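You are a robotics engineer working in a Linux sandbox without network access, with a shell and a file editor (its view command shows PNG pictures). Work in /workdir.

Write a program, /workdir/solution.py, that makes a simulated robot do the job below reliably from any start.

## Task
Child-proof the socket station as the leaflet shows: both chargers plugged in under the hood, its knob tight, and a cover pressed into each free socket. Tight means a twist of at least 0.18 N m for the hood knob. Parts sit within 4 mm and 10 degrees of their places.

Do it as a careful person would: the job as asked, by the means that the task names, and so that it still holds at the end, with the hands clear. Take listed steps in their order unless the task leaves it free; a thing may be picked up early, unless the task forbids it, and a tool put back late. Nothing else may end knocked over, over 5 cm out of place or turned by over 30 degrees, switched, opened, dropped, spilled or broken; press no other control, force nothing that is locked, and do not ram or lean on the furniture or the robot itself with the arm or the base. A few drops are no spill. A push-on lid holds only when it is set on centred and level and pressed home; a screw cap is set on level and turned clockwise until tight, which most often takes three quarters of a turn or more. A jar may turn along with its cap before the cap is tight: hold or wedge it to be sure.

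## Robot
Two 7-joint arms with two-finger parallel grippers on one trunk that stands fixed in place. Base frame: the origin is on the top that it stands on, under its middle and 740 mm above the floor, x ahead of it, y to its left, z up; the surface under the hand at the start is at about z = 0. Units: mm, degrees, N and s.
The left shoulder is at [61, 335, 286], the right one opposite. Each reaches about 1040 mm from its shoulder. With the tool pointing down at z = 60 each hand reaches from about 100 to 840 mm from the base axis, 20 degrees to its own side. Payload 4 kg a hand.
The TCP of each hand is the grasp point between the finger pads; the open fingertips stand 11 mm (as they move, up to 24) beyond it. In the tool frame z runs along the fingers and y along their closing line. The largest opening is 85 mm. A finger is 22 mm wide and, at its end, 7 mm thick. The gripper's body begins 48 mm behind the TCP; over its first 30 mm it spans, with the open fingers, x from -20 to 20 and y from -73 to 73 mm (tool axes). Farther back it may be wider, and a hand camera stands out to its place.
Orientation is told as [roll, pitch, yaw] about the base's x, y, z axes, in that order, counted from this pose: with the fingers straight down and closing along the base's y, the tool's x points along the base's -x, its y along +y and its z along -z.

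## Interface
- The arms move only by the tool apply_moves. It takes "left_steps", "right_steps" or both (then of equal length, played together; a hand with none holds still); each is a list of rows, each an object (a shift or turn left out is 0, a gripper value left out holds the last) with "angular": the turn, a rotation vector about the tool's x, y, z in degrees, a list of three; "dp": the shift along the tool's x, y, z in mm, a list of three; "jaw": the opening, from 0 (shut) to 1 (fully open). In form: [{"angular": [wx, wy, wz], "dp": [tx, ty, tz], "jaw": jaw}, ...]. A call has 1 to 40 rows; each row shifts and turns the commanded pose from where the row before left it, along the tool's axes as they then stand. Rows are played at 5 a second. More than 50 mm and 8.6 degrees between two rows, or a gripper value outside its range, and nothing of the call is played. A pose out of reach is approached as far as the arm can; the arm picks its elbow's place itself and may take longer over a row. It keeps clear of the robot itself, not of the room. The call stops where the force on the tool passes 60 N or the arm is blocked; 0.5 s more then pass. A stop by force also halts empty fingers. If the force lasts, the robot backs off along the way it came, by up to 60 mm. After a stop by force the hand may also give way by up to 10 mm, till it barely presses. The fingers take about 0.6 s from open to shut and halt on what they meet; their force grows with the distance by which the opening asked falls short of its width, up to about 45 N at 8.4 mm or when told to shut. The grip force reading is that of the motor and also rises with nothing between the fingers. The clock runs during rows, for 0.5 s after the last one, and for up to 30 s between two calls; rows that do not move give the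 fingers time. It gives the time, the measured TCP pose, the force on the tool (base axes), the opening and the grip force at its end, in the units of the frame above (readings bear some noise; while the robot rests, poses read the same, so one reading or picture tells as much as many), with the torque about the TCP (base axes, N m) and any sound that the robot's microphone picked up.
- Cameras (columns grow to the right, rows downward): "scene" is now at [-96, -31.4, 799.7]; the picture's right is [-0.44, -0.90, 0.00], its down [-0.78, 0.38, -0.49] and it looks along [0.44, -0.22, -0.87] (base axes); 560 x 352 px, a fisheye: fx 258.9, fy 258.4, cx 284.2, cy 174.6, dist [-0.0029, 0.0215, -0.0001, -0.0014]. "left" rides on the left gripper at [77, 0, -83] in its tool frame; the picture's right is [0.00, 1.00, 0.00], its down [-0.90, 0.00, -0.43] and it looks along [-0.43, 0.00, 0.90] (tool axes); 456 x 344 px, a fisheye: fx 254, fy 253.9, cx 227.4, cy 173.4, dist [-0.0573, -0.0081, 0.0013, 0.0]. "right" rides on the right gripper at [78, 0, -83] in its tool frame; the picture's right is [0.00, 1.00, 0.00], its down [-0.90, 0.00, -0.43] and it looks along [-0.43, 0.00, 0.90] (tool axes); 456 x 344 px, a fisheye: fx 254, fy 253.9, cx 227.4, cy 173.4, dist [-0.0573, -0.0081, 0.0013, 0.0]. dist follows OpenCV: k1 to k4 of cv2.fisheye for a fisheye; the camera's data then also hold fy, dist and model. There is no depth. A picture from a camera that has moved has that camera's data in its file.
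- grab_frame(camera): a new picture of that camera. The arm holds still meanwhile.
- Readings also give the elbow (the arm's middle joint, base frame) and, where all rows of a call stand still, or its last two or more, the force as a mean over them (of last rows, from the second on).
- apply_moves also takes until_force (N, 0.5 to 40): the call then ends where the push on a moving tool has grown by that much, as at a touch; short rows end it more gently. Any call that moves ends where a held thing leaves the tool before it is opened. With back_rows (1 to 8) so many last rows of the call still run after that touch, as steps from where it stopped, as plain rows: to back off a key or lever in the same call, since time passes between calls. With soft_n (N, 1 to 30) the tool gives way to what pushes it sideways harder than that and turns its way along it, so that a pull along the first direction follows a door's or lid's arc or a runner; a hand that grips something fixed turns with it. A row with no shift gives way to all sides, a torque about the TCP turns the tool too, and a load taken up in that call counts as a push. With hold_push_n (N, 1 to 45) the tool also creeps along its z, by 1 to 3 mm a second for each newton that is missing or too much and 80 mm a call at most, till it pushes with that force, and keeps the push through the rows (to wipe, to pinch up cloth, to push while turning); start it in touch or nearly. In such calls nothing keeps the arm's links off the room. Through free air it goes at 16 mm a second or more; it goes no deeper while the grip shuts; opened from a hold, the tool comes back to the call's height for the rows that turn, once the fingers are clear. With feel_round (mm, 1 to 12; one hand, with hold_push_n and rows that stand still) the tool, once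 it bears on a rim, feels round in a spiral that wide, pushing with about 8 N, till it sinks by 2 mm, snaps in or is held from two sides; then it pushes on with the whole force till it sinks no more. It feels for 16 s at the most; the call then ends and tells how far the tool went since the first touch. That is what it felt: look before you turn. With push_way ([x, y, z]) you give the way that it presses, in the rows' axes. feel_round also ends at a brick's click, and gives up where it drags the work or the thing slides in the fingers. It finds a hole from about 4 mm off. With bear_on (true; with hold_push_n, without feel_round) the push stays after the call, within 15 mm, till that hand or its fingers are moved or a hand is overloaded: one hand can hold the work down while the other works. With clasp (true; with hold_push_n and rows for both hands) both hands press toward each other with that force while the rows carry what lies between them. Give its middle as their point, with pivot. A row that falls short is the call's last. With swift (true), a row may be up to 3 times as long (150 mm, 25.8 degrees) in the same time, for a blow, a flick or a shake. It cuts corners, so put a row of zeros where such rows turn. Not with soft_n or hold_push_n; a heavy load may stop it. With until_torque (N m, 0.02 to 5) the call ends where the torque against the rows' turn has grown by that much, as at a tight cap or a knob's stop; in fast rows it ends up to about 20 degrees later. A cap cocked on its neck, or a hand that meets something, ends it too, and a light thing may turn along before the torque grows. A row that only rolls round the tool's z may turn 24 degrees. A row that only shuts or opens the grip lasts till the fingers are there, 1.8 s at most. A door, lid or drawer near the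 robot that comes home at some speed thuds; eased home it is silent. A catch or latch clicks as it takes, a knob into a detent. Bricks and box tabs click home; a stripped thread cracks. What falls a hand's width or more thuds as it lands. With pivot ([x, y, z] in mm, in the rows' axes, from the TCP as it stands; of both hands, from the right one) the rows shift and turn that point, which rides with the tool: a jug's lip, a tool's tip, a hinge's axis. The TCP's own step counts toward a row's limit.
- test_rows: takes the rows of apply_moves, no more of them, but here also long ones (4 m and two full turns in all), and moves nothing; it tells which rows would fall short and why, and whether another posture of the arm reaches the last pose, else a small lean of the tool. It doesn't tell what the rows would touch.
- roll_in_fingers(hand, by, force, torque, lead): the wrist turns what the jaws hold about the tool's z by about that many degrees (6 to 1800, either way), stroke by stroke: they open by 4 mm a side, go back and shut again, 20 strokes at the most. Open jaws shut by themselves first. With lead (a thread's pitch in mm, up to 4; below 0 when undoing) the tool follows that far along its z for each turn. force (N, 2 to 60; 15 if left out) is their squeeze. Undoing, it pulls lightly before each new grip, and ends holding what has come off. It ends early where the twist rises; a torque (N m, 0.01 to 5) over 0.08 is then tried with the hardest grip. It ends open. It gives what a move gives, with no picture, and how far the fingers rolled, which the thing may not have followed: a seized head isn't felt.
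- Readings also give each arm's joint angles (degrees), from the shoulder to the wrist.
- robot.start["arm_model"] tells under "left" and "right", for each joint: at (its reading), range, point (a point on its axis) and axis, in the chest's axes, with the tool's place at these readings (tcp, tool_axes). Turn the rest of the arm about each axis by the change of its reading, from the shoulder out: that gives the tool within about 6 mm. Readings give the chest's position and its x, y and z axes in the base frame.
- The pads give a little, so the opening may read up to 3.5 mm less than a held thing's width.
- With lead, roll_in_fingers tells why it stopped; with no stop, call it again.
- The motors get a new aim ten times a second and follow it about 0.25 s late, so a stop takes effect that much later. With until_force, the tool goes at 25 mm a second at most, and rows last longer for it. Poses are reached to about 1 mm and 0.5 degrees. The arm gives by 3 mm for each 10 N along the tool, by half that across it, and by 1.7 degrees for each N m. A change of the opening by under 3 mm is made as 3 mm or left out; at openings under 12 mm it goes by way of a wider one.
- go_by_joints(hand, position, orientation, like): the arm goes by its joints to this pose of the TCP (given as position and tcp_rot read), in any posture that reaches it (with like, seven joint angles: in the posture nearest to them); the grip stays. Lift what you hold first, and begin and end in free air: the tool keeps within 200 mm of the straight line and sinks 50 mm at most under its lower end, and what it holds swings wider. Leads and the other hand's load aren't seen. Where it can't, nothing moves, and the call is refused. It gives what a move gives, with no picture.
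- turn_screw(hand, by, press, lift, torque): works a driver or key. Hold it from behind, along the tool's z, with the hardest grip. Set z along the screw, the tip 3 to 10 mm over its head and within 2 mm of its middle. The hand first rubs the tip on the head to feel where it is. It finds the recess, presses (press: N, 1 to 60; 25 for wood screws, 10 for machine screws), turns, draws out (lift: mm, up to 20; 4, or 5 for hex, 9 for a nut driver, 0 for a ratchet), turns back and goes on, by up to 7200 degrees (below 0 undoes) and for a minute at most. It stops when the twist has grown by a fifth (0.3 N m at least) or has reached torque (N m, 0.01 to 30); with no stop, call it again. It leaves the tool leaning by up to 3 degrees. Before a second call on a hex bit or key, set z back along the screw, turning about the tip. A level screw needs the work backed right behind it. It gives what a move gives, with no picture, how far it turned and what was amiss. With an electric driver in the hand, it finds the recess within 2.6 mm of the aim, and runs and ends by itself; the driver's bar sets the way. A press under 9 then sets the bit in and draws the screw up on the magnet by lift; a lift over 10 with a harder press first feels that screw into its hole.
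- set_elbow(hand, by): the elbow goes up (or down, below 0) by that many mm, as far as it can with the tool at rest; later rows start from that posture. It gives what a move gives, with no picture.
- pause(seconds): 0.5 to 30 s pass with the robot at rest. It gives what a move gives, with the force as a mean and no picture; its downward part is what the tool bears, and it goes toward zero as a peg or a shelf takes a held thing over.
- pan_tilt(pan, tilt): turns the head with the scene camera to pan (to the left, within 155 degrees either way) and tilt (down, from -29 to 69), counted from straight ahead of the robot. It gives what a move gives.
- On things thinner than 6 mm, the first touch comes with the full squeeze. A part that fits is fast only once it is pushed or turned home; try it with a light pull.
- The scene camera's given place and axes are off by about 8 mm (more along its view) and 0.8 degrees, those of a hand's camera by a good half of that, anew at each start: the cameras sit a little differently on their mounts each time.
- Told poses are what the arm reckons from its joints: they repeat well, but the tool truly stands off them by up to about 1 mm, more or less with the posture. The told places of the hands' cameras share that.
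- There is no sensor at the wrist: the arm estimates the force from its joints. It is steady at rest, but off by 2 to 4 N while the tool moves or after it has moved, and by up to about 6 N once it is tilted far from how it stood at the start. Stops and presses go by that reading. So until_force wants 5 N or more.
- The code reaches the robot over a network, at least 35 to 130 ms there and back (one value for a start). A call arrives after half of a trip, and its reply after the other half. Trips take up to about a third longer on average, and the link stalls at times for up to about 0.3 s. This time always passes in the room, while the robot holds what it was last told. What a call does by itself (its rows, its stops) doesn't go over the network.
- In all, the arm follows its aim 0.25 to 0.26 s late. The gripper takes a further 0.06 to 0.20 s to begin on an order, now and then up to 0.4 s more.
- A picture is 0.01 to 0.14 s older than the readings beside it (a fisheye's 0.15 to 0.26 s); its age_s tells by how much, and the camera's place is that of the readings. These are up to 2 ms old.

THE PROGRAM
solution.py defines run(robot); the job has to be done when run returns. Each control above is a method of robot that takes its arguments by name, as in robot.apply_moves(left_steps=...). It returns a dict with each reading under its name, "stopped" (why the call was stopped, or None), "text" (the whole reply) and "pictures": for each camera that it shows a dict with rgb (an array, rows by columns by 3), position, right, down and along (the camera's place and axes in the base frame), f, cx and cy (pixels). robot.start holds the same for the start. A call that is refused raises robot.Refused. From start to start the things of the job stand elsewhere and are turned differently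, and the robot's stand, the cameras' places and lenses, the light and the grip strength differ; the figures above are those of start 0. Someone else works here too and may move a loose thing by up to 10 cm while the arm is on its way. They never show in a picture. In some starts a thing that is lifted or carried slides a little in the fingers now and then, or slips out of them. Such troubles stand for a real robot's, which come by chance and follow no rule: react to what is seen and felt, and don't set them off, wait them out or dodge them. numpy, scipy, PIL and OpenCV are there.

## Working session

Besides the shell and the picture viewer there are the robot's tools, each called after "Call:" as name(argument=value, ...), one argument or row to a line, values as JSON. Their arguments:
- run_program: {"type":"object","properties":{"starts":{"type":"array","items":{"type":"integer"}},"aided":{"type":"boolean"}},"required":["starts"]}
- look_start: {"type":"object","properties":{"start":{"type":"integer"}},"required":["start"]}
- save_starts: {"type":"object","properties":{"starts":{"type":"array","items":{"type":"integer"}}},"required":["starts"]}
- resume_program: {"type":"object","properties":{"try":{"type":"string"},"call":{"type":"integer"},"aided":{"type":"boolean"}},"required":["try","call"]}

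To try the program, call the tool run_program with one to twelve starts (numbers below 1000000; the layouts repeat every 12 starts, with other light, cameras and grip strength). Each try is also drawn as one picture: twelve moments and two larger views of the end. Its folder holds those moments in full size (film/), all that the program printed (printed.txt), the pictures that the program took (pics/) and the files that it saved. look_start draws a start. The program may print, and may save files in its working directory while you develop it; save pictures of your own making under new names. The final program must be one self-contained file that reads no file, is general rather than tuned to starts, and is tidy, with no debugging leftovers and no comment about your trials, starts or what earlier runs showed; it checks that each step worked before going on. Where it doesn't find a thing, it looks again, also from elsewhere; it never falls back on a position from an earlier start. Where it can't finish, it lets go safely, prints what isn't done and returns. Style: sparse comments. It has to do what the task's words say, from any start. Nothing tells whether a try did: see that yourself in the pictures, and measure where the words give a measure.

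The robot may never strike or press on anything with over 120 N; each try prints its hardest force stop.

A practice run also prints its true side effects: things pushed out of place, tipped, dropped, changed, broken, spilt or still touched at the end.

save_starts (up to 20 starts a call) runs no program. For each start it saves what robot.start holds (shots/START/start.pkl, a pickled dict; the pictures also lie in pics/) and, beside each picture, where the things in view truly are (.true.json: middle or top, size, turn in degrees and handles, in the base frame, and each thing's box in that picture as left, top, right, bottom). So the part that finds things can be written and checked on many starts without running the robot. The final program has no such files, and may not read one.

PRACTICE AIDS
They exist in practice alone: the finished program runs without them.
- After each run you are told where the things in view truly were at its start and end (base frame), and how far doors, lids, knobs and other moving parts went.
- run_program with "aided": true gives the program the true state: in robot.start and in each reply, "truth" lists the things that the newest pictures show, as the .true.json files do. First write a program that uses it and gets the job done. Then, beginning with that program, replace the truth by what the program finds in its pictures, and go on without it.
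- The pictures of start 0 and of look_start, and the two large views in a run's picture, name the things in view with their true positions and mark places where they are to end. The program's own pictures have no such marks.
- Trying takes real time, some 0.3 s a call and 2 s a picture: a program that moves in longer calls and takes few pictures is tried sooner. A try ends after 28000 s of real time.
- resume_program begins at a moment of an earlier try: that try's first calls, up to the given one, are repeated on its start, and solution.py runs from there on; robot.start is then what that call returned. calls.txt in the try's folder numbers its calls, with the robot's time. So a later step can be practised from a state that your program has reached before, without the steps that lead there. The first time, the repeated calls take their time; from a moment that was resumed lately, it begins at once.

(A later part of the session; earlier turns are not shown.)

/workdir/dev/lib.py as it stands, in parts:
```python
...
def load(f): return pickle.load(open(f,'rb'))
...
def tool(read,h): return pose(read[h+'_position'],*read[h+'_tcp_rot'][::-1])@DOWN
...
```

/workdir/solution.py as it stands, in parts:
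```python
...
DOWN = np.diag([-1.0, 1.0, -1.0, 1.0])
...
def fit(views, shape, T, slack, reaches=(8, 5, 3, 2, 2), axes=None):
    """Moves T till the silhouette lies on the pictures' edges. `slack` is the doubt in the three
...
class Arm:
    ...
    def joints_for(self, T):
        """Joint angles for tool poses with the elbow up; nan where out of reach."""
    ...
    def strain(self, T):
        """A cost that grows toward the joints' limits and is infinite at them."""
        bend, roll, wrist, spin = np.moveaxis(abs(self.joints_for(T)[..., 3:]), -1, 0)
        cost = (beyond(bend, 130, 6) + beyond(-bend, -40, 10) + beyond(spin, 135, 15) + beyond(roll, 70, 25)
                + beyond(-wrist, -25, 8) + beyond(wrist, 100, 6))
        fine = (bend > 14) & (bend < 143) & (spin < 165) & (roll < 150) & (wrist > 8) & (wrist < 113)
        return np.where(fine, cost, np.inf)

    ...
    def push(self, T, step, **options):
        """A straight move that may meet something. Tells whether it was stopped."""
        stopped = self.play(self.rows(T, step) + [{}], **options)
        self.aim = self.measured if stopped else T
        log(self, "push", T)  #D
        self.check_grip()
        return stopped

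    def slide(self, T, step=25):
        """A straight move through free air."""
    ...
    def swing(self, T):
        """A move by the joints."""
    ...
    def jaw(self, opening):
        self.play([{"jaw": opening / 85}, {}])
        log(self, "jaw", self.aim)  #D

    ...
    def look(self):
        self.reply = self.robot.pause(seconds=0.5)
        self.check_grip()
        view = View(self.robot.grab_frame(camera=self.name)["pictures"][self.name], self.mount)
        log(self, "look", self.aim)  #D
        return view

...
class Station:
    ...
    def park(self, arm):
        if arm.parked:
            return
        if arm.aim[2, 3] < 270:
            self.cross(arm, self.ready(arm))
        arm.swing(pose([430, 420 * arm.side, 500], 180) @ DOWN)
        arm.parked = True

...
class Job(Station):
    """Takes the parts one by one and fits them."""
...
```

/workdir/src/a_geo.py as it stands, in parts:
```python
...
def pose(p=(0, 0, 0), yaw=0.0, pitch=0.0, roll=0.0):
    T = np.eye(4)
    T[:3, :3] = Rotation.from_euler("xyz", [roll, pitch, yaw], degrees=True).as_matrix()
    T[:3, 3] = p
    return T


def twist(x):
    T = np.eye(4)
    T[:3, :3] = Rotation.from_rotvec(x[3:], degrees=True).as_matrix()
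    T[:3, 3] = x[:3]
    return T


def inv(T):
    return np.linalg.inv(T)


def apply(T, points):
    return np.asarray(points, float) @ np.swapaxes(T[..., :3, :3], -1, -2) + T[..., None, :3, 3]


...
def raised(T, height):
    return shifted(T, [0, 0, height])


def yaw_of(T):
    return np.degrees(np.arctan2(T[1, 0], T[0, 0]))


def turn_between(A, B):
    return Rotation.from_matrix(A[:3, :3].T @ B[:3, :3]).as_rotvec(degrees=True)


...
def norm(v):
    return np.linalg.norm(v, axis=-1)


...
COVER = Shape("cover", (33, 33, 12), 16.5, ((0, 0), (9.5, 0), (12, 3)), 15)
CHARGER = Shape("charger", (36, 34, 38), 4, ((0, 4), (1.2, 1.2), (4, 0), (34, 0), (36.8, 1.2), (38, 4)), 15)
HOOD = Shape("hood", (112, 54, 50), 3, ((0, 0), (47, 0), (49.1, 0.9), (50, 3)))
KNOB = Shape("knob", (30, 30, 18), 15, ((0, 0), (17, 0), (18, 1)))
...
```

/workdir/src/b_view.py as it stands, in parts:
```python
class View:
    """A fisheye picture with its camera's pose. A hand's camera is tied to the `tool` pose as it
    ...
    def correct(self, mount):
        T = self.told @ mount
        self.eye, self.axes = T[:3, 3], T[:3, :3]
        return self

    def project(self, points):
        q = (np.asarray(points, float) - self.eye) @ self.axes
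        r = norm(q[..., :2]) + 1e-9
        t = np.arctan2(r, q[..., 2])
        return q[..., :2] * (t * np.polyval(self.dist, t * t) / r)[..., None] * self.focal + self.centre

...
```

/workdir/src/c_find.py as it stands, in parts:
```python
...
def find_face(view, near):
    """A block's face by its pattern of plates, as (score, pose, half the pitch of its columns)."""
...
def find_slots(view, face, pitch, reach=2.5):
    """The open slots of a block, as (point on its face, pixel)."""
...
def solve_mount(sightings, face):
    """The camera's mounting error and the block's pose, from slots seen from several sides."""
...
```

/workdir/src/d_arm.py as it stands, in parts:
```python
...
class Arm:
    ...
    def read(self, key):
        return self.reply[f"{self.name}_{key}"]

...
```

```bash
cd /workdir && cat src/f_work.py src/z_debug.py; cat dev/lib.py dev/lg.sh dev/sq.sh dev/t5.py; ls dev runs | head -80; nproc
```

```text
class Job(Station):
    """Takes the parts one by one and fits them."""

    def options(self, arm, thing, seats):
        """For each seat, the cost of each grip on the thing with this arm."""
        grip = GRIPS[thing.shape]
        grips, tilt = grips_on(thing.shape)
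        taking = thing.T @ grips
        cost = self.effort(arm, taking, grip.opening, 70, thing) + tilt + self.glare(taking)
        if thing.shape is KNOB:
            return [cost for _ in seats]
        return [cost + np.min([self.effort(arm, self.place_of(seat) @ pose(yaw=flip) @ grips, grip.opening, 60)
                               for flip in (0, 180)], 0) for seat in seats]

    def plan(self, shape):
        """The next part of this shape to take, its seat and the arm for it."""
        seats = [seat for seat in self.seats if seat.shape is shape and not seat.filled]
        things = [thing for thing in self.loose if thing.shape is shape]
        if not things:
            raise Trouble(f"no loose {shape.name} is in sight")
        costs = np.array([[np.min(self.options(arm, t, seats), 1) for t in things] for arm in self.arms])
        costs = np.minimum(costs, 1000) + np.array([arm.parked for arm in self.arms])[:, None, None]
        pairs = zip(*linear_sum_assignment(costs.min(0)))
        i, k = min(pairs, key=lambda p: costs[:, p[0], p[1]].min() + 5 * self.arms[costs[:, p[0], p[1]].argmin()].parked)
        print("   plan", shape.name, things[i].T[:2, 3], self.place_of(seats[k])[:2, 3], costs[:, i, k])  #D
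        if costs[:, i, k].min() >= 1000:
            raise Trouble(f"a {shape.name} is out of reach")
        return self.arms[costs[:, i, k].argmin()], things[i], seats[k]

    def relocate(self, view, thing):
        """Finds the thing again and tells how far it has moved."""
        before = thing.T
        self.loose.remove(thing)
        self.take_stock(view)
        near = [t for t in self.loose if t.shape is thing.shape and (not t.shape.blades or apart(t.T, before) < 30)]
        if not near:
            raise Trouble(f"the {thing.shape.name} is not where it was")
        self.loose[self.loose.index(near[0])] = thing
        turn = wrap(yaw_of(near[0].T) - yaw_of(before), 180) * (thing.shape is not KNOB)
        thing.T = pose(near[0].T[:3, 3], yaw_of(before) + turn)
        return apart(before, thing.T) + abs(turn)

    def pick(self, arm, thing, seat):
        shape, grip = thing.shape, GRIPS[thing.shape]
        grips, barred = grips_on(shape)[0], 0
        self.make_way(arm)
        arm.jaw(grip.opening)
        for _ in range(10):
            costs = self.options(arm, thing, [seat])[0] + barred
            if not np.isfinite(costs.min()):
                break
            choice = grips[costs.argmin()]
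            print("   grip", desc(choice @ DOWN), costs.min())  #D
            try:
                self.travel(arm, raised(thing.T @ choice, 70))
                if self.relocate(arm.look(), thing) > 10:
                    continue
                if not arm.reaches(thing.T @ choice):
                    raise Blocked("the grip is out of reach")
            except Blocked as why:
                print("   blocked", why)  #D
                barred = barred + np.where(norm(grips[:, :3, 0] - choice[:3, 0]) < 0.3, 30, 0)
                continue
            if self.close_on(arm, thing, choice):
                return
        raise Trouble(f"the {shape.name} could not be taken")

    def close_on(self, arm, thing, choice):
        shape, grip = thing.shape, GRIPS[thing.shape]
        above = raised(thing.T @ choice, shape.size[2] - grip.gap + 12)
        arm.slide(above)
        touched = arm.push(thing.T @ choice, 5, until_force=10)
        T = None if touched else self.stand(arm.look(), shape, thing.T)
        if T is not None and apart(T, thing.T) < 3:
            T = self.between_pads(shape, inv(arm.measured) @ T)
            arm.jaw(0)
            if abs(arm.read("width") - grip.width) < 3:
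                self.loose.remove(thing)
                arm.held = Thing(shape, T)
                self.in_hand(arm, arm.look(), False)  #D
                arm.push(raised(arm.aim, 24), 6)
                arm.slide(raised(arm.aim, 36))
                self.in_hand(arm, arm.look(), False)  #D
                return True
            arm.jaw(grip.opening)
        arm.slide(raised(above, 40))
        return False

    @staticmethod
    def between_pads(shape, T):
        """The part's pose in the tool frame once the pads have centred and squared it."""
        T = shifted(T, [0, -T[1, 3], 0])
        if not shape.round:
            up = T[:3, 2] * [1, 0, 1] / norm(T[:3, 2] * [1, 0, 1])
            across = np.array([0, np.sign(T[1, 1]), 0])
            T[:3, :3] = np.c_[np.cross(across, up), across, up]
        return T

    def in_hand(self, arm, view, keep=True):
        """Measures how the held part sits in the fingers."""
        held, tool = arm.held, arm.measured
        T, support = fit([view], held.shape, tool @ held.T, (3, 1, 1.5, 0, 1.5, 0), axes=tool)
        print("   in hand", desc(inv(held.T) @ inv(tool) @ T), round(support, 2), desc(T), truth_of(held.shape, T))  #D
        if keep:
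            held.T = inv(tool) @ T

    def line_up(self, arm, seat, height):
        """Brings the held part over its seat and gives the tool's pose with the part seated."""
        def tool_pose(place, turn):
            return place @ pose(yaw=turn) @ inv(arm.held.T)

        place = self.place_of(seat, arm)
        turns = ANY_TURN if seat.shape is KNOB else (0, 180)
        poses = np.array([tool_pose(place, turn) for turn in turns])
        costs = self.effort(arm, poses, GRIPS[seat.shape].opening, height) + self.glare(poses)
        if not np.isfinite(costs.min()):
            raise Trouble(f"the {seat.shape.name} cannot be brought to its place as it is held")
        turn = turns[costs.argmin()]
        self.travel(arm, raised(tool_pose(place, turn), height))
        view = arm.look()
        self.in_hand(arm, view)
        face, count = refine_face(view, arm.faces[seat.block], self.pitches[seat.block])
        print("   face", desc(inv(arm.faces[seat.block]) @ face), count)  #D
        return tool_pose(face @ seat.local, turn)

    @staticmethod
    def height_over(arm, home):
        return arm.measured[2, 3] - home[2, 3]

    def plug_in(self, arm, seat):
        """Probes round the measured place, lifting between tries, till the blades sink in."""
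        blades = seat.shape.blades
        for _ in range(2):
            home = self.line_up(arm, seat, blades + (40 if seat.shape is COVER else 55))
            heading = pose(self.place_of(seat, arm)[:3, 3], yaw_of(home))
            arm.slide(raised(home, blades + 6), 12)
            for x, y, turn in PROBES:
                if turn and seat.shape is not COVER:
                    continue
                trial = heading @ pose([x, y, 0], turn) @ inv(heading) @ home
                if x or y or turn:
                    arm.push(raised(trial, self.height_over(arm, home)), 3)
                arm.push(raised(trial, blades - 11), 2, until_force=12)
                print("   probe", x, y, turn, round(self.height_over(arm, home) - blades, 1))  #D
                if self.height_over(arm, home) < blades - 3:
                    return self.press_home(arm, trial)
                arm.push(raised(arm.aim, 3), 3)
            arm.slide(raised(home, blades + 20))
        raise Trouble(f"the {seat.shape.name}'s blades did not find the slots")

    def press_home(self, arm, home):
        for lead in (11, 15, 19, 22):
            stopped = arm.push(raised(home, -lead), 3)
            if stopped or "snap" in arm.reply["text"]:
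                break
        arm.push(raised(home, self.height_over(arm, home)), 6)

    def set_hood(self, arm, seat):
        for _ in range(4):
            home = self.line_up(arm, seat, STUD_TOP + 14)
            arm.slide(raised(home, STUD_TOP + 8), 12)
            arm.push(raised(home, -4), 4, until_force=9)
            if self.height_over(arm, home) < 2.5:
                return
            arm.slide(raised(home, STUD_TOP + 14))
        raise Trouble("the hood did not go down over the post")

    def screw_knob(self, arm, seat):
        stud = STUD_TOP - HOOD.size[2]
        home = self.line_up(arm, seat, stud + 25)
        arm.slide(raised(home, stud + 5), 8)
        arm.push(raised(home, 0), 1.5, until_force=7)
        print("   knob height", self.height_over(arm, home))  #D
        arm.held = None
        for _ in range(6):
            arm.reply = self.robot.roll_in_fingers(hand=arm.name, by=720, force=20, torque=KNOB_TORQUE, lead=1.0)
            arm.aim = arm.measured
            log(arm, "roll", home)  #D
            if "rose to the torque" in arm.reply["text"]:
                return
        raise Trouble("the knob did not get tight")

    def let_go(self, arm, shape):
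        arm.held = None
        arm.jaw(GRIPS[shape].opening)
        arm.slide(raised(arm.aim, 60), 15)

    def sits(self, view, seat, arm):
        place = self.place_of(seat, arm)
        T, support = fit([view], seat.shape, place, (2, 2, 4, 0, 0, 0 if seat.shape.round else 4))
        print("   sits", desc(inv(place) @ T), round(support, 2), truth_of(seat.shape, T))  #D
        return True

    def clear_knob(self, arm, thing):
        """Sets a knob that had to be taken aslant down where it can be taken from straight above."""
        spots = [pose([x, y, 0], yaw) @ inv(arm.held.T)
                 for x in range(130, 400, 20) for y in range(-100, 300, 20) for yaw in range(0, 360, 60)]
        spots = np.array(spots)
        centres = (spots @ arm.held.T)[:, :3, 3]
        room = np.min([t.distance(centres + [0, 0, 10]) for t in self.obstacles() if t.shape is not TABLE], 0)
        costs = self.effort(arm, spots, GRIPS[KNOB].opening, 70) + beyond(-room, -60, 5)
        goal = spots[(costs + norm(centres - thing.centre) / 200).argmin()]
        self.travel(arm, raised(goal, 60))
        arm.slide(raised(goal, 10))
        arm.push(raised(goal, -3), 2, until_force=6)
        thing.T = pose((arm.measured @ arm.held.T)[:3, 3] * [1, 1, 0])
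        self.loose.append(thing)
        self.let_go(arm, KNOB)

    def fit_one(self, shape):
        arm, thing, seat = self.plan(shape)
        self.pick(arm, thing, seat)
        if shape is KNOB and arm.held.T[2, 2] > -0.998:
            return self.clear_knob(arm, thing)
        {HOOD: self.set_hood, KNOB: self.screw_knob}.get(shape, self.plug_in)(arm, seat)
        self.let_go(arm, shape)
        seat.filled = self.sits(arm.look(), seat, arm)

    def work(self):
        self.find_station()
        self.survey(CHARGER)
        for shape in (CHARGER, COVER, HOOD, KNOB):
            setbacks = 0
            while any(seat.shape is shape and not seat.filled for seat in self.seats):
                try:
                    self.fit_one(shape)
                except Trouble as why:
                    print(f"Setback: {why}.")
                    setbacks += 1
                    if any(arm.held for arm in self.arms):
                        raise
                    if "slipped" in str(why) and shape.blades or setbacks > 2:  #D
                        next(seat for seat in self.seats if seat.shape is shape and not seat.filled).filled = True  #D
                    for arm in self.arms:
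                        if not arm.parked:
                            arm.slide(raised(arm.aim, 40))
                    self.survey(shape)
        for arm in sorted(self.arms, key=lambda arm: arm.parked):
            self.park(arm)


def run(robot):
    job = Job(robot)
    try:
        job.work()
        print("The station is child-proofed.")
    except (Trouble, robot.Refused) as why:
        print(f"Not finished: {why}.")


np.set_printoptions(precision=2, suppress=True, linewidth=200)
STATE = {"truth": None, "n": 0, "pics": 0}


def desc(T):
    return np.r_[T[:3, 3], Rotation.from_matrix(T[:3, :3]).as_euler("xyz", degrees=True)].round(2)


def truth_of(shape, T):
    t = [t for t in STATE["truth"] or [] if shape.name in t["name"].split()[-1]]
    if not t:
        return ""
    c = apply(T, [0, 0, (shape.size[2] - shape.blades) / 2])[0]
    t = min(t, key=lambda t: norm(np.array(t["centre"]) - c))
    return f"| mine-true {(c - t['centre']).round(1)} yaw {t['yaw']} tilt {t['tilt']}"


def log(arm, tag, T):
    r = arm.reply
    extra = [l[:220] for l in r["text"].split("\n") if l and not l.startswith(("left_", "right_", "left joints", "right joints", "time", "chest", "head"))]
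    if tag == "look":
        print(f"#{STATE['n']} look {arm.name[0]} pic {STATE['pics']}")
        return
    print(f"#{STATE['n']} {r['time']:.0f}s {tag} {arm.name[0]}", desc(T @ DOWN).round(), "err", (arm.measured - T)[:3, 3].round(1), turn_between(T, arm.measured).round(1),
          "F", np.round(arm.read("contact_force")), "w", arm.read("width"), "q", np.round(arm.read("joint angles"))[[2, 3, 6]], *extra)


class Spy:
    def __init__(self, robot):
        self._r = robot

    def __getattr__(self, name):
        f = getattr(self._r, name)
        if name in ("start", "Refused"):
            return f

        def call(**kw):
            STATE["n"] += 1
            out = f(**kw)
            if "left_position" in out:
                STATE["last"] = {k: v for k, v in out.items() if k != "pictures"}
            if name == "grab_frame":
                import pickle
                STATE["truth"] = out.get("truth")
                STATE["pics"] += 1
                job = STATE["job"]
                pickle.dump({"cam": kw["camera"], "pic": out["pictures"][kw["camera"]], "read": STATE["last"], "truth": out.get("truth"),
                             "mount": {a.name: a.mount for a in job.arms}, "faces": {a.name: dict(a.faces) for a in job.arms},
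                             "held": {a.name: (a.held.shape.name, a.held.T) for a in job.arms if a.held}}, open(f"p{STATE['pics']:03d}.pkl", "wb"))
            return out
        return call


_run, _init = run, Job.__init__


def _spy_init(self, robot):
    STATE["job"] = self
    _init(self, robot)


Job.__init__ = _spy_init


def run(robot):
    STATE.update(truth=None, n=0, pics=0)
    _run(Spy(robot))
import glob,json,pickle,sys
import numpy as np,cv2
np.set_printoptions(precision=2,suppress=True,linewidth=200)
exec(''.join(open(f).read() for f in sorted(glob.glob('/workdir/src/[a-y]_*.py'))))
def load(f): return pickle.load(open(f,'rb'))
def loadpic(f):
    f=f.replace('.png','').replace('.json','')
    d=json.load(open(f+'.json')); d['rgb']=cv2.imread(f+'.png')[...,::-1].copy(); return d
def tool(read,h): return pose(read[h+'_position'],*read[h+'_tcp_rot'][::-1])@DOWN
def crop(v,items,sc=4,half=55,txt=''):
    c=v.project(apply(items[0][1],items[0][0].middle))[0]
    if items[0][0].name in('hood','rail'): sc,half=sc/2.5,half*2.5
    M=np.array([[-sc,0,(c[0]+half)*sc],[0,-sc,(c[1]+half)*sc]])
    n=int(round(2*half*sc)); im=cv2.warpAffine(np.clip(255*(v.rgb/255)**.8,0,255).astype(np.uint8),M,(n,n),flags=cv2.INTER_CUBIC)[...,::-1].copy()
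    for (sh,T),col in zip(items,[(0,255,0),(0,0,255),(255,0,0)]*9):
        for p in outline(v,sh,T)[1]:
            q=M@np.r_[p,1]; cv2.circle(im,(int(q[0]*16),int(q[1]*16)),10,col,-1,cv2.LINE_AA,4)
    for i,t in enumerate(txt.split('\n')): cv2.putText(im,t,(3,12+13*i),0,.42,(0,255,255),1)
    return im
def sheet(ims,cols,f='/workdir/dev/v1.png'):
    H=max(i.shape[0] for i in ims);W=max(i.shape[1] for i in ims)
    ims=[np.pad(i,((0,H-i.shape[0]),(0,W-i.shape[1]),(0,0))) for i in ims]
    while len(ims)%cols: ims.append(ims[0]*0)
    cv2.imwrite(f,np.vstack([np.hstack(ims[i:i+cols]) for i in range(0,len(ims),cols)]))
def desc(T): return np.r_[T[:3,3],Rotation.from_matrix(T[:3,:3]).as_euler('xyz',degrees=True)]
#!/bin/sh
# lg.sh run from to : compact log between call numbers
awk -v a=$2 -v b=$3 '/^#[0-9]+/{n=substr($1,2)+0} n>=a&&n<=b' /workdir/runs/$1*/printed.txt | sed -E 's/stopped in row ([0-9]+) \([a-z]+ hand\): the force on the tool changed[^;]*;.*tool got/TOUCH/; s/ +/ /g; s/np.float[0-9]+//g; s/array//g; s/\[ /[/g' | cut -c1-${4:-200}
#!/bin/sh
sed -E 's/stopped in row ([0-9]+) \([a-z]+ hand\): the force on the tool changed.*/TOUCH/; s/ +/ /g; s/np.float[0-9]+//g; s/array//g; s/\[ /[/g; s/ q \[[^]]*\]//; s/\. / /g; s/\.\]/]/g' | cut -c1-${1:-150}
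exec(open('/workdir/dev/lib.py').read())
SH={s.name:s for s in (COVER,CHARGER,HOOD,KNOB)}
def tr(d,sh,T):
    c=apply(T,[0,0,(sh.size[2]-sh.blades)/2])[0]
    t=min([t for t in d['truth'] if sh.name in t['name'].split()[-1]],key=lambda t:norm(np.array(t['centre'])-c))
    return np.array(t['centre'])-c,t
def inhand(v,sh,tl,H,drops):
    fits=[fit([v],sh,raised(tl@H,-dz),(0.1,0.3,5,0,0,0) if sh.round else (0.7,0.3,5,0,4,0),(8,5,3),axes=tl) for dz in drops]
    T,s=max(fits,key=lambda f:f[1])
    return inv(tl)@T,s
rows=[]
for run in sorted(glob.glob('/workdir/runs/01[56]_*')):
    ref=None
    for f in sorted(glob.glob(run+'/p*.pkl')):
        d=load(f)
        if not d['held']: ref=None; continue
        h=d['cam']; name,H=d['held'][h]; sh=SH[name]; tl=tool(d['read'],h); v=View(d['pic'],tl,d['mount'][h])
        if ref is None: ref=(H,inhand(v,sh,tl,H,(0,))[0]); n=0
        n+=1
        if n!=3: continue
        H=ref[0]
        e,t=tr(d,sh,tl@H)
        T,s=inhand(v,sh,tl,H,(0,5,10,15))
        N=T@inv(ref[1])@H
        D=apply(N,sh.middle)[0]-apply(H,sh.middle)[0]
        rows.append((run[-7:]+f[-8:-4],name,*(e@tl[:3,:3])[[0,2]],t['tilt'],*D,turn_between(np.eye(4),N@inv(H))[1],s))
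for name in SH:
    R=[r for r in rows if r[1]==name]; A=np.array([r[2:] for r in R]); sl=(abs(A[:,1]+.3)>1.6)|(A[:,2]>1)
    print(name,len(R),'unslid mean',A[~sl].mean(0),'\n   sd',A[~sl].std(0),'\n   max',abs(A[~sl]).max(0),'minsup',A[~sl][:,7].min())
    for r,k in zip(R,sl):
        if k or norm(np.array(r[5:8]))>1.3: print('  ',r[0],np.array(r[2:]))
dev:
ba.py
base.py
c1.py
c2.py
cal.py
exp.py
expA.py
fix_left.npy
fix_right.npy
geo.py
k1.py
k2.py
kin.py
lg.sh
lib.py
o1.py
o_left.png
o_right.png
sheet.py
sheet0.png
sheet1.png
sheet2.py
sq.sh
t1.py
t2.py
t3.py
t4.py
t5.py
t6.py
t7.py
v1.png
v2.png
v3.png
view.py
z1.py

runs:
002_start1
003_start1
004_start1
005_start1
006_start1
007_start1
009_start1
010_start1
011_start0
012_start0
013_start0
014_start0
015_start1
015_start2
015_start3
015_start4
015_start5
015_start6
016_start10
016_start11
016_start12
016_start13
016_start14
016_start15
016_start16
016_start17
016_start18
016_start7
016_start8
016_start9
2
```

View /workdir/start0/pics/000_scene.png

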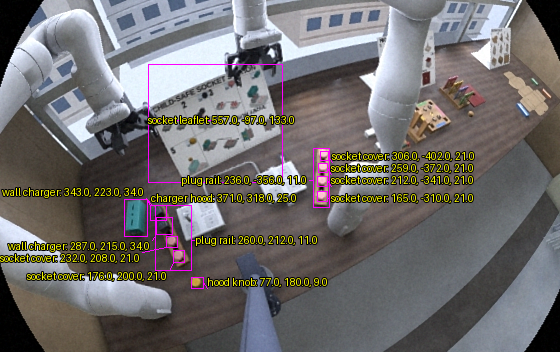

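```bash
cd /workdir && python3 - <<'E'
import re
p='src/z_debug.py'; s=open(p).read()
s=s.replace('''def desc(T):''','''_print = print


def print(*a):
    with open("log.txt", "a") as f:
        _print(*a, file=f)
    if not str(a[0]).startswith(("#", "  ")):
        _print(*a)


def desc(T):''',1)
open(p,'w').write(s)
E
sed -i 's/printed.txt/log.txt/' dev/lg.sh
cat > dev/t8.py <<'E'
exec(open('/workdir/dev/lib.py').read())
def solve2(sight,face,sp=3,sr=.4,vp=.4,vr=.1):
    n=len(sight)
    def unpack(x): return twist(x[:6]), face @ pose([x[6], x[7], 0], x[8])
    def misses(x):
        mount,block=unpack(x)
        own=x[9:].reshape(n,6)
        return np.concatenate([(v.correct(mount@twist(o)).project(apply(block,P))-px).ravel() for (v,P,px),o in zip(sight,own)]+[.2*x[:3]/sp,.2*x[3:6]/sr,(.2*own/([vp]*3+[vr]*3)).ravel()])
    r=least_squares(misses,np.zeros(9+6*n),loss='soft_l1',f_scale=.3)
    return unpack(r.x)
out=[]
for run in sorted(glob.glob('/workdir/runs/01[56]_*')):
    D=[load(f) for f in sorted(glob.glob(run+'/p*.pkl'))[:16]]
    for h,c in (('left',(270,-210)),('right',(270,89))):
        sight=[];old=[]
        for d in D:
            if d['cam']!=h or not np.allclose(d['mount'][h],np.eye(4)): continue
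            v=View(d['pic'],tool(d['read'],h))
            sc,face,pitch=find_face(v,pose([*c,34]))
            s=find_slots(v,face,pitch,3.5)
            if len(s)>=5:
                sight.append((v,*map(np.array,zip(*s)))); old+=[(v,*k) for k in s]; F=face
        m0,f0,_=solve_mount(old,F); m,f=solve2(sight,F)
        out.append(np.r_[f0[:2,3]-c,yaw_of(f0),f[:2,3]-c,yaw_of(f),desc(m)])
out=np.array(out); print(out.mean(0)); print(out.std(0)); print(abs(out).max(0))
E
time python3 dev/t8.py
```

```text
[ 0.08 -0.02  0.13  0.06 -0.02 -0.    0.25  0.84  0.01 -0.14  0.06  0.04]
[0.55 0.51 0.44 0.54 0.47 0.25 2.52 2.2  5.65 0.23 0.19 0.07]
[ 1.78  1.28  1.2   1.8   1.16  0.57  5.89  5.49 10.73  0.8   0.55  0.21]
real	0m35.329s
user	0m36.601s
sys	0m0.192s
```

```bash
cd /workdir && cat > dev/t5.py <<'E'
exec(open('/workdir/dev/lib.py').read())
SH={s.name:s for s in (COVER,CHARGER,HOOD,KNOB)}
def tr(d,sh,T):
    c=apply(T,[0,0,(sh.size[2]-sh.blades)/2])[0]
    t=min([t for t in d['truth'] if sh.name in t['name'].split()[-1]],key=lambda t:norm(np.array(t['centre'])-c))
    return np.array(t['centre'])-c,t
def inhand(v,sh,tl,H,drops):
    ax=pose(yaw=yaw_of(tl))
    fits=[fit([v],sh,raised(tl@H,-dz),(0.05,0.3,5,0,0,0) if sh.round else (0.7,0.3,5,0,4,0),(8,5,3),axes=ax) for dz in drops]
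    T,s=max(fits,key=lambda f:f[1])
    return inv(tl)@T,s
rows=[]
for run in sorted(glob.glob('/workdir/runs/01[56]_*')):
    ref=None
    for f in sorted(glob.glob(run+'/p*.pkl')):
        d=load(f)
        if not d['held']: ref=None; continue
        h=d['cam']; name,H=d['held'][h]; sh=SH[name]; tl=tool(d['read'],h); v=View(d['pic'],tl,d['mount'][h])
        if ref is None: ref=(H,inhand(v,sh,tl,H,(0,))[0]); n=0; e0=tr(d,sh,tl@H)[0]@pose(yaw=yaw_of(tl))[:3,:3]
        n+=1
        if n!=3: continue
        H=ref[0]; ax=pose(yaw=yaw_of(tl))[:3,:3]
        e,t=tr(d,sh,tl@H)
        T,s=inhand(v,sh,tl,H,(0,5,10,15))
        N=T@inv(ref[1])@H
        D=(apply(tl@N,sh.middle)[0]-apply(tl@H,sh.middle)[0])@ax
        rows.append((run[-7:]+f[-8:-4],name,*(e@ax-e0)[[0,2]],t['tilt'],*D,turn_between(np.eye(4),N@inv(H))[1],s))
for name in SH:
    R=[r for r in rows if r[1]==name]; A=np.array([r[2:] for r in R]); sl=(abs(A[:,1])>1.6)|(A[:,2]>1)
    print(name,len(R),'unslid mean',A[~sl].mean(0),'\n   sd',A[~sl].std(0),'\n   max',abs(A[~sl]).max(0),'minsup',A[~sl][:,7].min())
    for r,k in zip(R,sl):
        if k or norm(np.array(r[5:8]))>1.3: print('  ',r[0],np.array(r[2:]))
E
time python3 dev/t5.py
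```

```text
cover 92 unslid mean [-0.05 -0.44  0.06 -0.   -0.04  0.39 -0.    0.74] 
   sd [0.71 0.39 0.23 0.   0.2  0.59 0.   0.09] 
   max [2.85 1.2  1.   0.01 0.56 2.23 0.   0.97] minsup 0.5247524752475248
   _start3p034 [ 0.58 -4.9   0.   -0.   -0.1  -2.86 -0.    0.81]
   start12p051 [ 0.22 -4.7   0.   -0.   -0.58 -5.32  0.    0.83]
   start12p063 [ 0.42 -5.    0.   -0.    0.14 -3.45  0.    0.85]
   start15p045 [-3.54 -2.    2.   -0.    0.02  0.18 -0.    0.82]
   start16p039 [-0.1  -0.3   0.   -0.01  0.07  1.71 -0.    0.64]
   start17p063 [-0.54 -0.8   1.   -0.    0.36 -2.23 -0.    0.86]
   start18p034 [-0.96 -0.9   0.    0.    0.15  1.3  -0.    0.63]
   _start8p053 [-1.11 -0.8   0.    0.   -0.17  1.36  0.    0.69]
charger 34 unslid mean [ 0.19 -0.36  0.   -0.03  0.01 -0.31 -0.06  0.82] 
   sd [0.93 0.4  0.   0.14 0.12 0.44 0.8  0.06] 
   max [2.8  1.2  0.   0.33 0.29 1.14 1.48 0.9 ] minsup 0.7035175879396985
   _start3p022 [-0.2  -6.    0.    0.06  0.39 -5.51 -0.36  0.88]
   start12p027 [ 0.41 -5.1   0.    0.08  0.07 -4.3  -0.59  0.79]
   start13p021 [  0.83 -13.7    5.    -0.23   0.25 -12.81   4.55   0.82]
hood 16 unslid mean [-0.22  0.08  0.13  0.14  0.03 -0.32 -0.32  0.89] 
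   sd [0.45 0.38 0.34 0.23 0.09 0.2  0.27 0.06] 
   max [1.02 0.9  1.   0.58 0.23 0.75 0.86 0.96] minsup 0.73
   start15p069 [ 0.14 -2.8   0.    0.13  0.01 -3.04 -0.29  0.95]
knob 11 unslid mean [-0.14  0.07  0.   -0.    0.13  0.23 -0.    0.73] 
   sd [0.56 0.32 0.   0.   0.11 0.37 0.   0.06] 
   max [1.   0.7  0.   0.01 0.34 0.74 0.   0.84] minsup 0.6310679611650486
   start12p082 [ 0.01  1.8   0.   -0.01 -0.39  2.33 -0.    0.63]
real	0m8.574s
user	0m8.199s
sys	0m0.702s
```

```bash
cd /workdir && cat dev/expA.py | head -90; grep -h "roll " runs/016_start7/printed.txt | cut -c1-420; grep -h -B3 -A3 "slipped" runs/016_start12/printed.txt | cut -c1-260
```

```text
import pickle
def run(robot):
    st=pickle.load(open('/workdir/shots/0/start.pkl','rb'))
    robot.start.update({k:st[k] for k in ('arm_model',)})
    a=Arm(robot,'right'); T0=a.aim.copy()
    part=pose([240.3,55.8,49])
    def turned(d,dz,dx=0,dy=0): return shifted(part@pose(yaw=d)@inv(part)@T0,[dx,dy,dz])
    def truth():
        t=robot.grab_frame(camera='right')['truth']; print([(x['centre'],x['yaw'],x['tilt']) for x in t if 'cover' in x['name'] and abs(x['centre'][0]-240)<9 and abs(x['centre'][1]-55)<9])
    for d in (0,-4,-8,0,4,8):
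        a.push(turned(d,-4),2); print(d,a.measured[2,3]-T0[2,3])
        if a.measured[2,3]-T0[2,3]<-1.5: break
    truth()
    for d,dx,dy in ((0,0,0),(6,2,-1.5),(2,-2,1.5),(12,0,2.5),(-6,0,0)):
        a.push(raised(a.aim,12),3); a.slide(turned(d,4,dx,dy)); a.push(turned(d,-3,dx,dy),1,until_force=6)
        a.play([{}]*3,hold_push_n=12,feel_round=3.5,push_way=(-a.aim[2,:3]).tolist()); a.aim=a.measured; log(a,'feel',T0); print(a.reply['text'][-400:]); truth()
        a.push(raised(a.aim,12),3); print('after',a.measured[:3,3]-a.aim[:3,3]); a.aim=a.measured
#357 608s roll r [270. 122. 114.   0.  -0. 120.] err [-0.2  0.3  2.9] [ 0.7 -0.3  0.3] F [ 1. -1. -0.] w 44.5 q [  14.   93. -116.] fingers rolled: 720.0 strokes: 5
#358 667s roll r [270. 122. 114.   0.  -0. 120.] err [-0.2  0.6  1.1] [ 0.6 -0.   0.9] F [ 1. -0. -1.] w 44.5 q [  19.   93. -113.] fingers rolled: 720.0 strokes: 5
#359 735s roll r [270. 122. 114.   0.  -0. 120.] err [ 0.5  0.2 -0.9] [  0.6   0.1 -57.6] F [-0. -0. -2.] w 44.5 q [  4.  93. -64.] fingers rolled: 685.0 strokes: 6 stopped: the twist at the wrist rose to the torque asked for
   probe -1.5 -1.3 0 1.2
#472 702s push l [ 238. -180.   83.    0.  -13.  105.] err [-0.4  0.1  0. ] [ 0.1 -0.   0.1] F [-3.  2. -2.] w 31.8 q [-5. 67.  1.]
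#473 704s push l [ 242. -182.   83.    0.  -13.  112.] err [-1.3 -2.3  6.2] [-0.3  0.5 -0.3] F [-3.  1. -3.] w 0.0 q [-4. 66. -4.] stopped in row 3 (left hand): the held thing left the tool; the commanded pose is now the measured one
Setback: the cover slipped out of the fingers.
#474 705s push l [ 241. -184.  129.    0.  -12.  112.] err [-0.2  0.   0.8] [0.  0.1 0.1] F [-2.  1. -1.] w 0.0 q [-4. 63. -4.]
#475 707s swing l [265. -77. 215.   1.  -6. 116.] err [0.3 0.3 0.8] [0.  0.2 0.1] F [-3.  1. -0.] w 0.0 q [-2. 86.  1.]
#476 709s swing l [290.  30. 300.   0.   0. 120.] err [0.6 0.5 0. ] [-0.   0.2  0.1] F [-3. -1. -1.] w 0.0 q [-0. 96.  8.]
--
   in hand [ 1.04  1.23 -1.92 -0.1   0.03 -0.  ] 0.77 [ 76.84 181.03  -1.92  -0.1    0.03  70.3 ] | mine-true [-0.2  1.  -1.9] yaw 156.0 tilt 0
#527 781s push r [ 78. 180.  52.   0.   0. 145.] err [0.  0.  0.4] [ 0.  0. -0.] F [ 1.  0. -0.] w 29.2 q [   1.   92. -122.]
#528 782s push r [ 78. 180.  88.   0.   0. 145.] err [0.2 0.2 0.8] [ 0.1 -0.  -0. ] F [ 0.  0. -1.] w 0.0 q [   2.   91. -122.] stopped in row 3 (right hand): the held thing left the tool; the commanded pose is now the measured one
Setback: the knob slipped out of the fingers.
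#529 783s push r [ 78. 180. 129.  -0.   0. 145.] err [0.1 0.1 0.1] [0. 0. 0.] F [-1.  0. -1.] w 0.0 q [   2.   88. -122.]
#530 787s swing r [ 184.   75.  214.   -0.    0. -167.] err [0.2 0.  0.3] [ 0.2 -0.1  0.3] F [0. 0. 0.] w 0.0 q [ -0.  99. -60.]
#531 791s swing r [ 290.  -30.  300.    0.    0. -120.] err [0.4 0.  0. ] [ 0.1  0.1 -0.2] F [ 0.  0. -0.] w 0.0 q [-2. 96.  8.]
```

```bash
cd /workdir && cat > dev/expB.py <<'E'
def _run(robot):
    job=Job(robot); L,R=job.arms
    for a in job.arms: job.park(a)
    best=None
    M=[pose([x,0,z],yaw)@pose(roll=90+r)@pose(yaw=spin) for x in (350,400,450) for z in (250,330) for yaw in (-30,0,30) for r in (-20,0,20) for spin in range(0,360,15)]
    M=np.array(M)
    gL=pose([0,0,-25])  ; gR=pose([0,0,25],90)@DOWN
    if (M[0]@gL)[1,2]>0: print('  flip')
    c=L.strain(M@gL)+R.strain(M@gR); i=c.argmin(); M=M[i]
    print('  ',desc(M),c[i],L.joints_for(M@gL),R.joints_for(M@gR),L.links)
    L.jaw(33); R.jaw(45)
    L.swing(M@gL@pose([0,0,-60])); R.swing(M@gR@pose([0,0,-80]))
    L.slide(M@gL)
    for d in (40,20,10,0,-5,-10,-15,-20):
        T=M@gR@pose([0,0,-d])
        print('  ',robot.test_rows(right_steps=R.rows(T,40))['text'][:300])
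        R.push(T,10,until_force=10)
    R.jaw(33)
    R.look(); L.look()
    robot.pan_tilt(pan=0,tilt=45); robot.grab_frame(camera='scene')
E
cat src/*.py dev/expB.py > solution.py
```

```text
(no output)
```

Call:
run_program(
  starts=[1],
)

```text
start 1: the program ran to its end; ended at 44 s after 30 calls; force stops 0; side effects: none; picture: runs/017_start1/film.png
truly, at the start (base frame, mm): charger hood middle [379.0, 328.0, 25.0], turned -95.0 degrees; wall charger middle [342.0, 212.0, 34.0], turned -96.0 degrees; wall charger middle [287.0, 218.0, 34.0], turned -96.0 degrees; socket cover middle [231.0, 223.0, 21.0], turned -96.0 degrees; socket cover middle [175.0, 229.0, 21.0], turned -96.0 degrees; socket cover middle [358.0, -336.0, 21.0], turned -88.0 degrees; socket cover middle [302.0, -338.0, 21.0], turned -88.0 degrees; socket cover middle [246.0, -340.0, 21.0], turned -88.0 degrees; socket cover middle [191.0, -342.0, 21.0], turned -88.0 degrees; hood knob middle [289.0, 311.0, 9.0], turned 172.0 degrees; socket leaflet middle [561.0, 24.0, 133.0], turned -85.0 degrees; plug rail middle [274.0, -339.0, 11.0], turned -88.0 degrees; plug rail middle [259.0, 221.0, 11.0], turned -96.0 degrees
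truly, at the end (base frame, mm): charger hood middle [379.0, 328.0, 25.0], turned -95.0 degrees; wall charger middle [342.0, 212.0, 34.0], turned -96.0 degrees; wall charger middle [287.0, 218.0, 34.0], turned -96.0 degrees; socket cover middle [231.0, 223.0, 21.0], turned -96.0 degrees; socket cover middle [175.0, 229.0, 21.0], turned -96.0 degrees; socket cover middle [358.0, -336.0, 21.0], turned -88.0 degrees; socket cover middle [302.0, -338.0, 21.0], turned -88.0 degrees; socket cover middle [246.0, -340.0, 21.0], turned -88.0 degrees; socket cover middle [191.0, -342.0, 21.0], turned -88.0 degrees; hood knob middle [289.0, 311.0, 9.0], turned 172.0 degrees; socket leaflet middle [561.0, 24.0, 133.0], turned -85.0 degrees; plug rail middle [259.0, 221.0, 11.0], turned -96.0 degrees; plug rail middle [274.0, -339.0, 11.0], turned -88.0 degrees
```

```bash
cd /workdir && tail -n +3 runs/017_start1/log.txt | cut -c1-260; ls runs/017_start1/pics
```

```text
   [400.   0. 250.  90.  75.  -0.] 1.1851103394365317 [ -0.73  48.7    0.   126.93 -89.27  90.06  10.64] [ -0.79  48.71   0.   126.88 -89.22  90.06 -79.41] [420.84 314.45 309.5 ]
#3 16s jaw l [430. 420. 500.   0.   0. 180.] err [ 0.1  0.  -0.3] [-0.2 -0.   0.1] F [-1. -1.  1.] w 32.4 q [-1. 57. 14.]
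#4 17s jaw r [ 430. -420.  500.    0.    0.  180.] err [-0.1  0.   0. ] [ 0.1 -0.1 -0.2] F [-0. -1. -0.] w 45.3 q [-1. 57. 14.]
#5 22s swing l [400.  85. 250.  90. -75. 180.] err [-0.1  0.1 -0.6] [-0.2  0.   0.1] F [ 1. -1. -3.] w 32.4 q [ -1. 126.  10.]
#6 28s swing r [ 400. -105.  250.   90.  -15.    0.] err [-0.2  0.   0.1] [ 0.2 -0.2  0.1] F [-1. -1.  0.] w 45.3 q [  0. 125. -81.]
#7 29s push l [400.  25. 250.  90. -75. 180.] err [-0.2 -0.   0. ] [-0.1  0.   0.2] F [ 3. -1. -1.] w 32.4 q [ -5. 127.  11.]
   every row is in reach
#9 31s push r [400. -65. 250.  90. -15.   0.] err [-0.4 -0.2 -0.4] [ 0.2 -0.2  0.1] F [-0. -1. -0.] w 45.3 q [ -2. 127. -80.]
   every row is in reach
#11 33s push r [400. -45. 250.  90. -15.   0.] err [-0.6  0.2 -0.2] [ 0.2 -0.2  0.1] F [ 0. -1.  1.] w 45.3 q [ -4. 127. -79.]
   every row is in reach
#13 34s push r [400. -35. 250.  90. -15.   0.] err [-0.2 -0.3 -0.3] [ 0.2 -0.2  0.1] F [-1. -1.  0.] w 45.3 q [ -4. 127. -79.]
   every row is in reach
#15 35s push r [400. -25. 250.  90. -15.   0.] err [-0.9 -0.7 -0.2] [ 0.2 -0.2  0.1] F [-2.  0. -0.] w 45.3 q [ -5. 127. -79.]
   every row is in reach
#17 36s push r [400. -20. 250.  90. -15.   0.] err [-0.5 -0.2 -0.4] [ 0.2 -0.2  0.1] F [-1. -1.  0.] w 45.3 q [ -5. 127. -79.]
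   every row is in reach
#19 37s push r [400. -15. 250.  90. -15.   0.] err [ 0.3  0.  -0.4] [ 0.2 -0.2  0. ] F [-1. -1.  1.] w 45.3 q [ -6. 127. -79.]
   every row is in reach
#21 38s push r [400. -10. 250.  90. -15.   0.] err [-0.5  0.  -0.2] [ 0.2 -0.2  0. ] F [-1.  0.  0.] w 45.3 q [ -6. 127. -79.]
   every row is in reach
#23 39s push r [400.  -5. 250.  90. -15.   0.] err [0.3 0.1 0.3] [ 0.2 -0.2  0. ] F [-1. -1.  1.] w 45.3 q [ -6. 127. -79.]
#24 40s jaw r [400.  -5. 250.  90. -15.   0.] err [0.3 0.1 0.4] [ 0.2 -0.2  0. ] F [-1. -1.  1.] w 33.3 q [ -6. 127. -79.]
#26 look r pic 1
#28 look l pic 2
000_left.json
000_left.png
000_right.json
000_right.png
000_scene.json
000_scene.png
032_right.json
032_right.png
034_left.json
034_left.png
037_scene.json
037_scene.png
```

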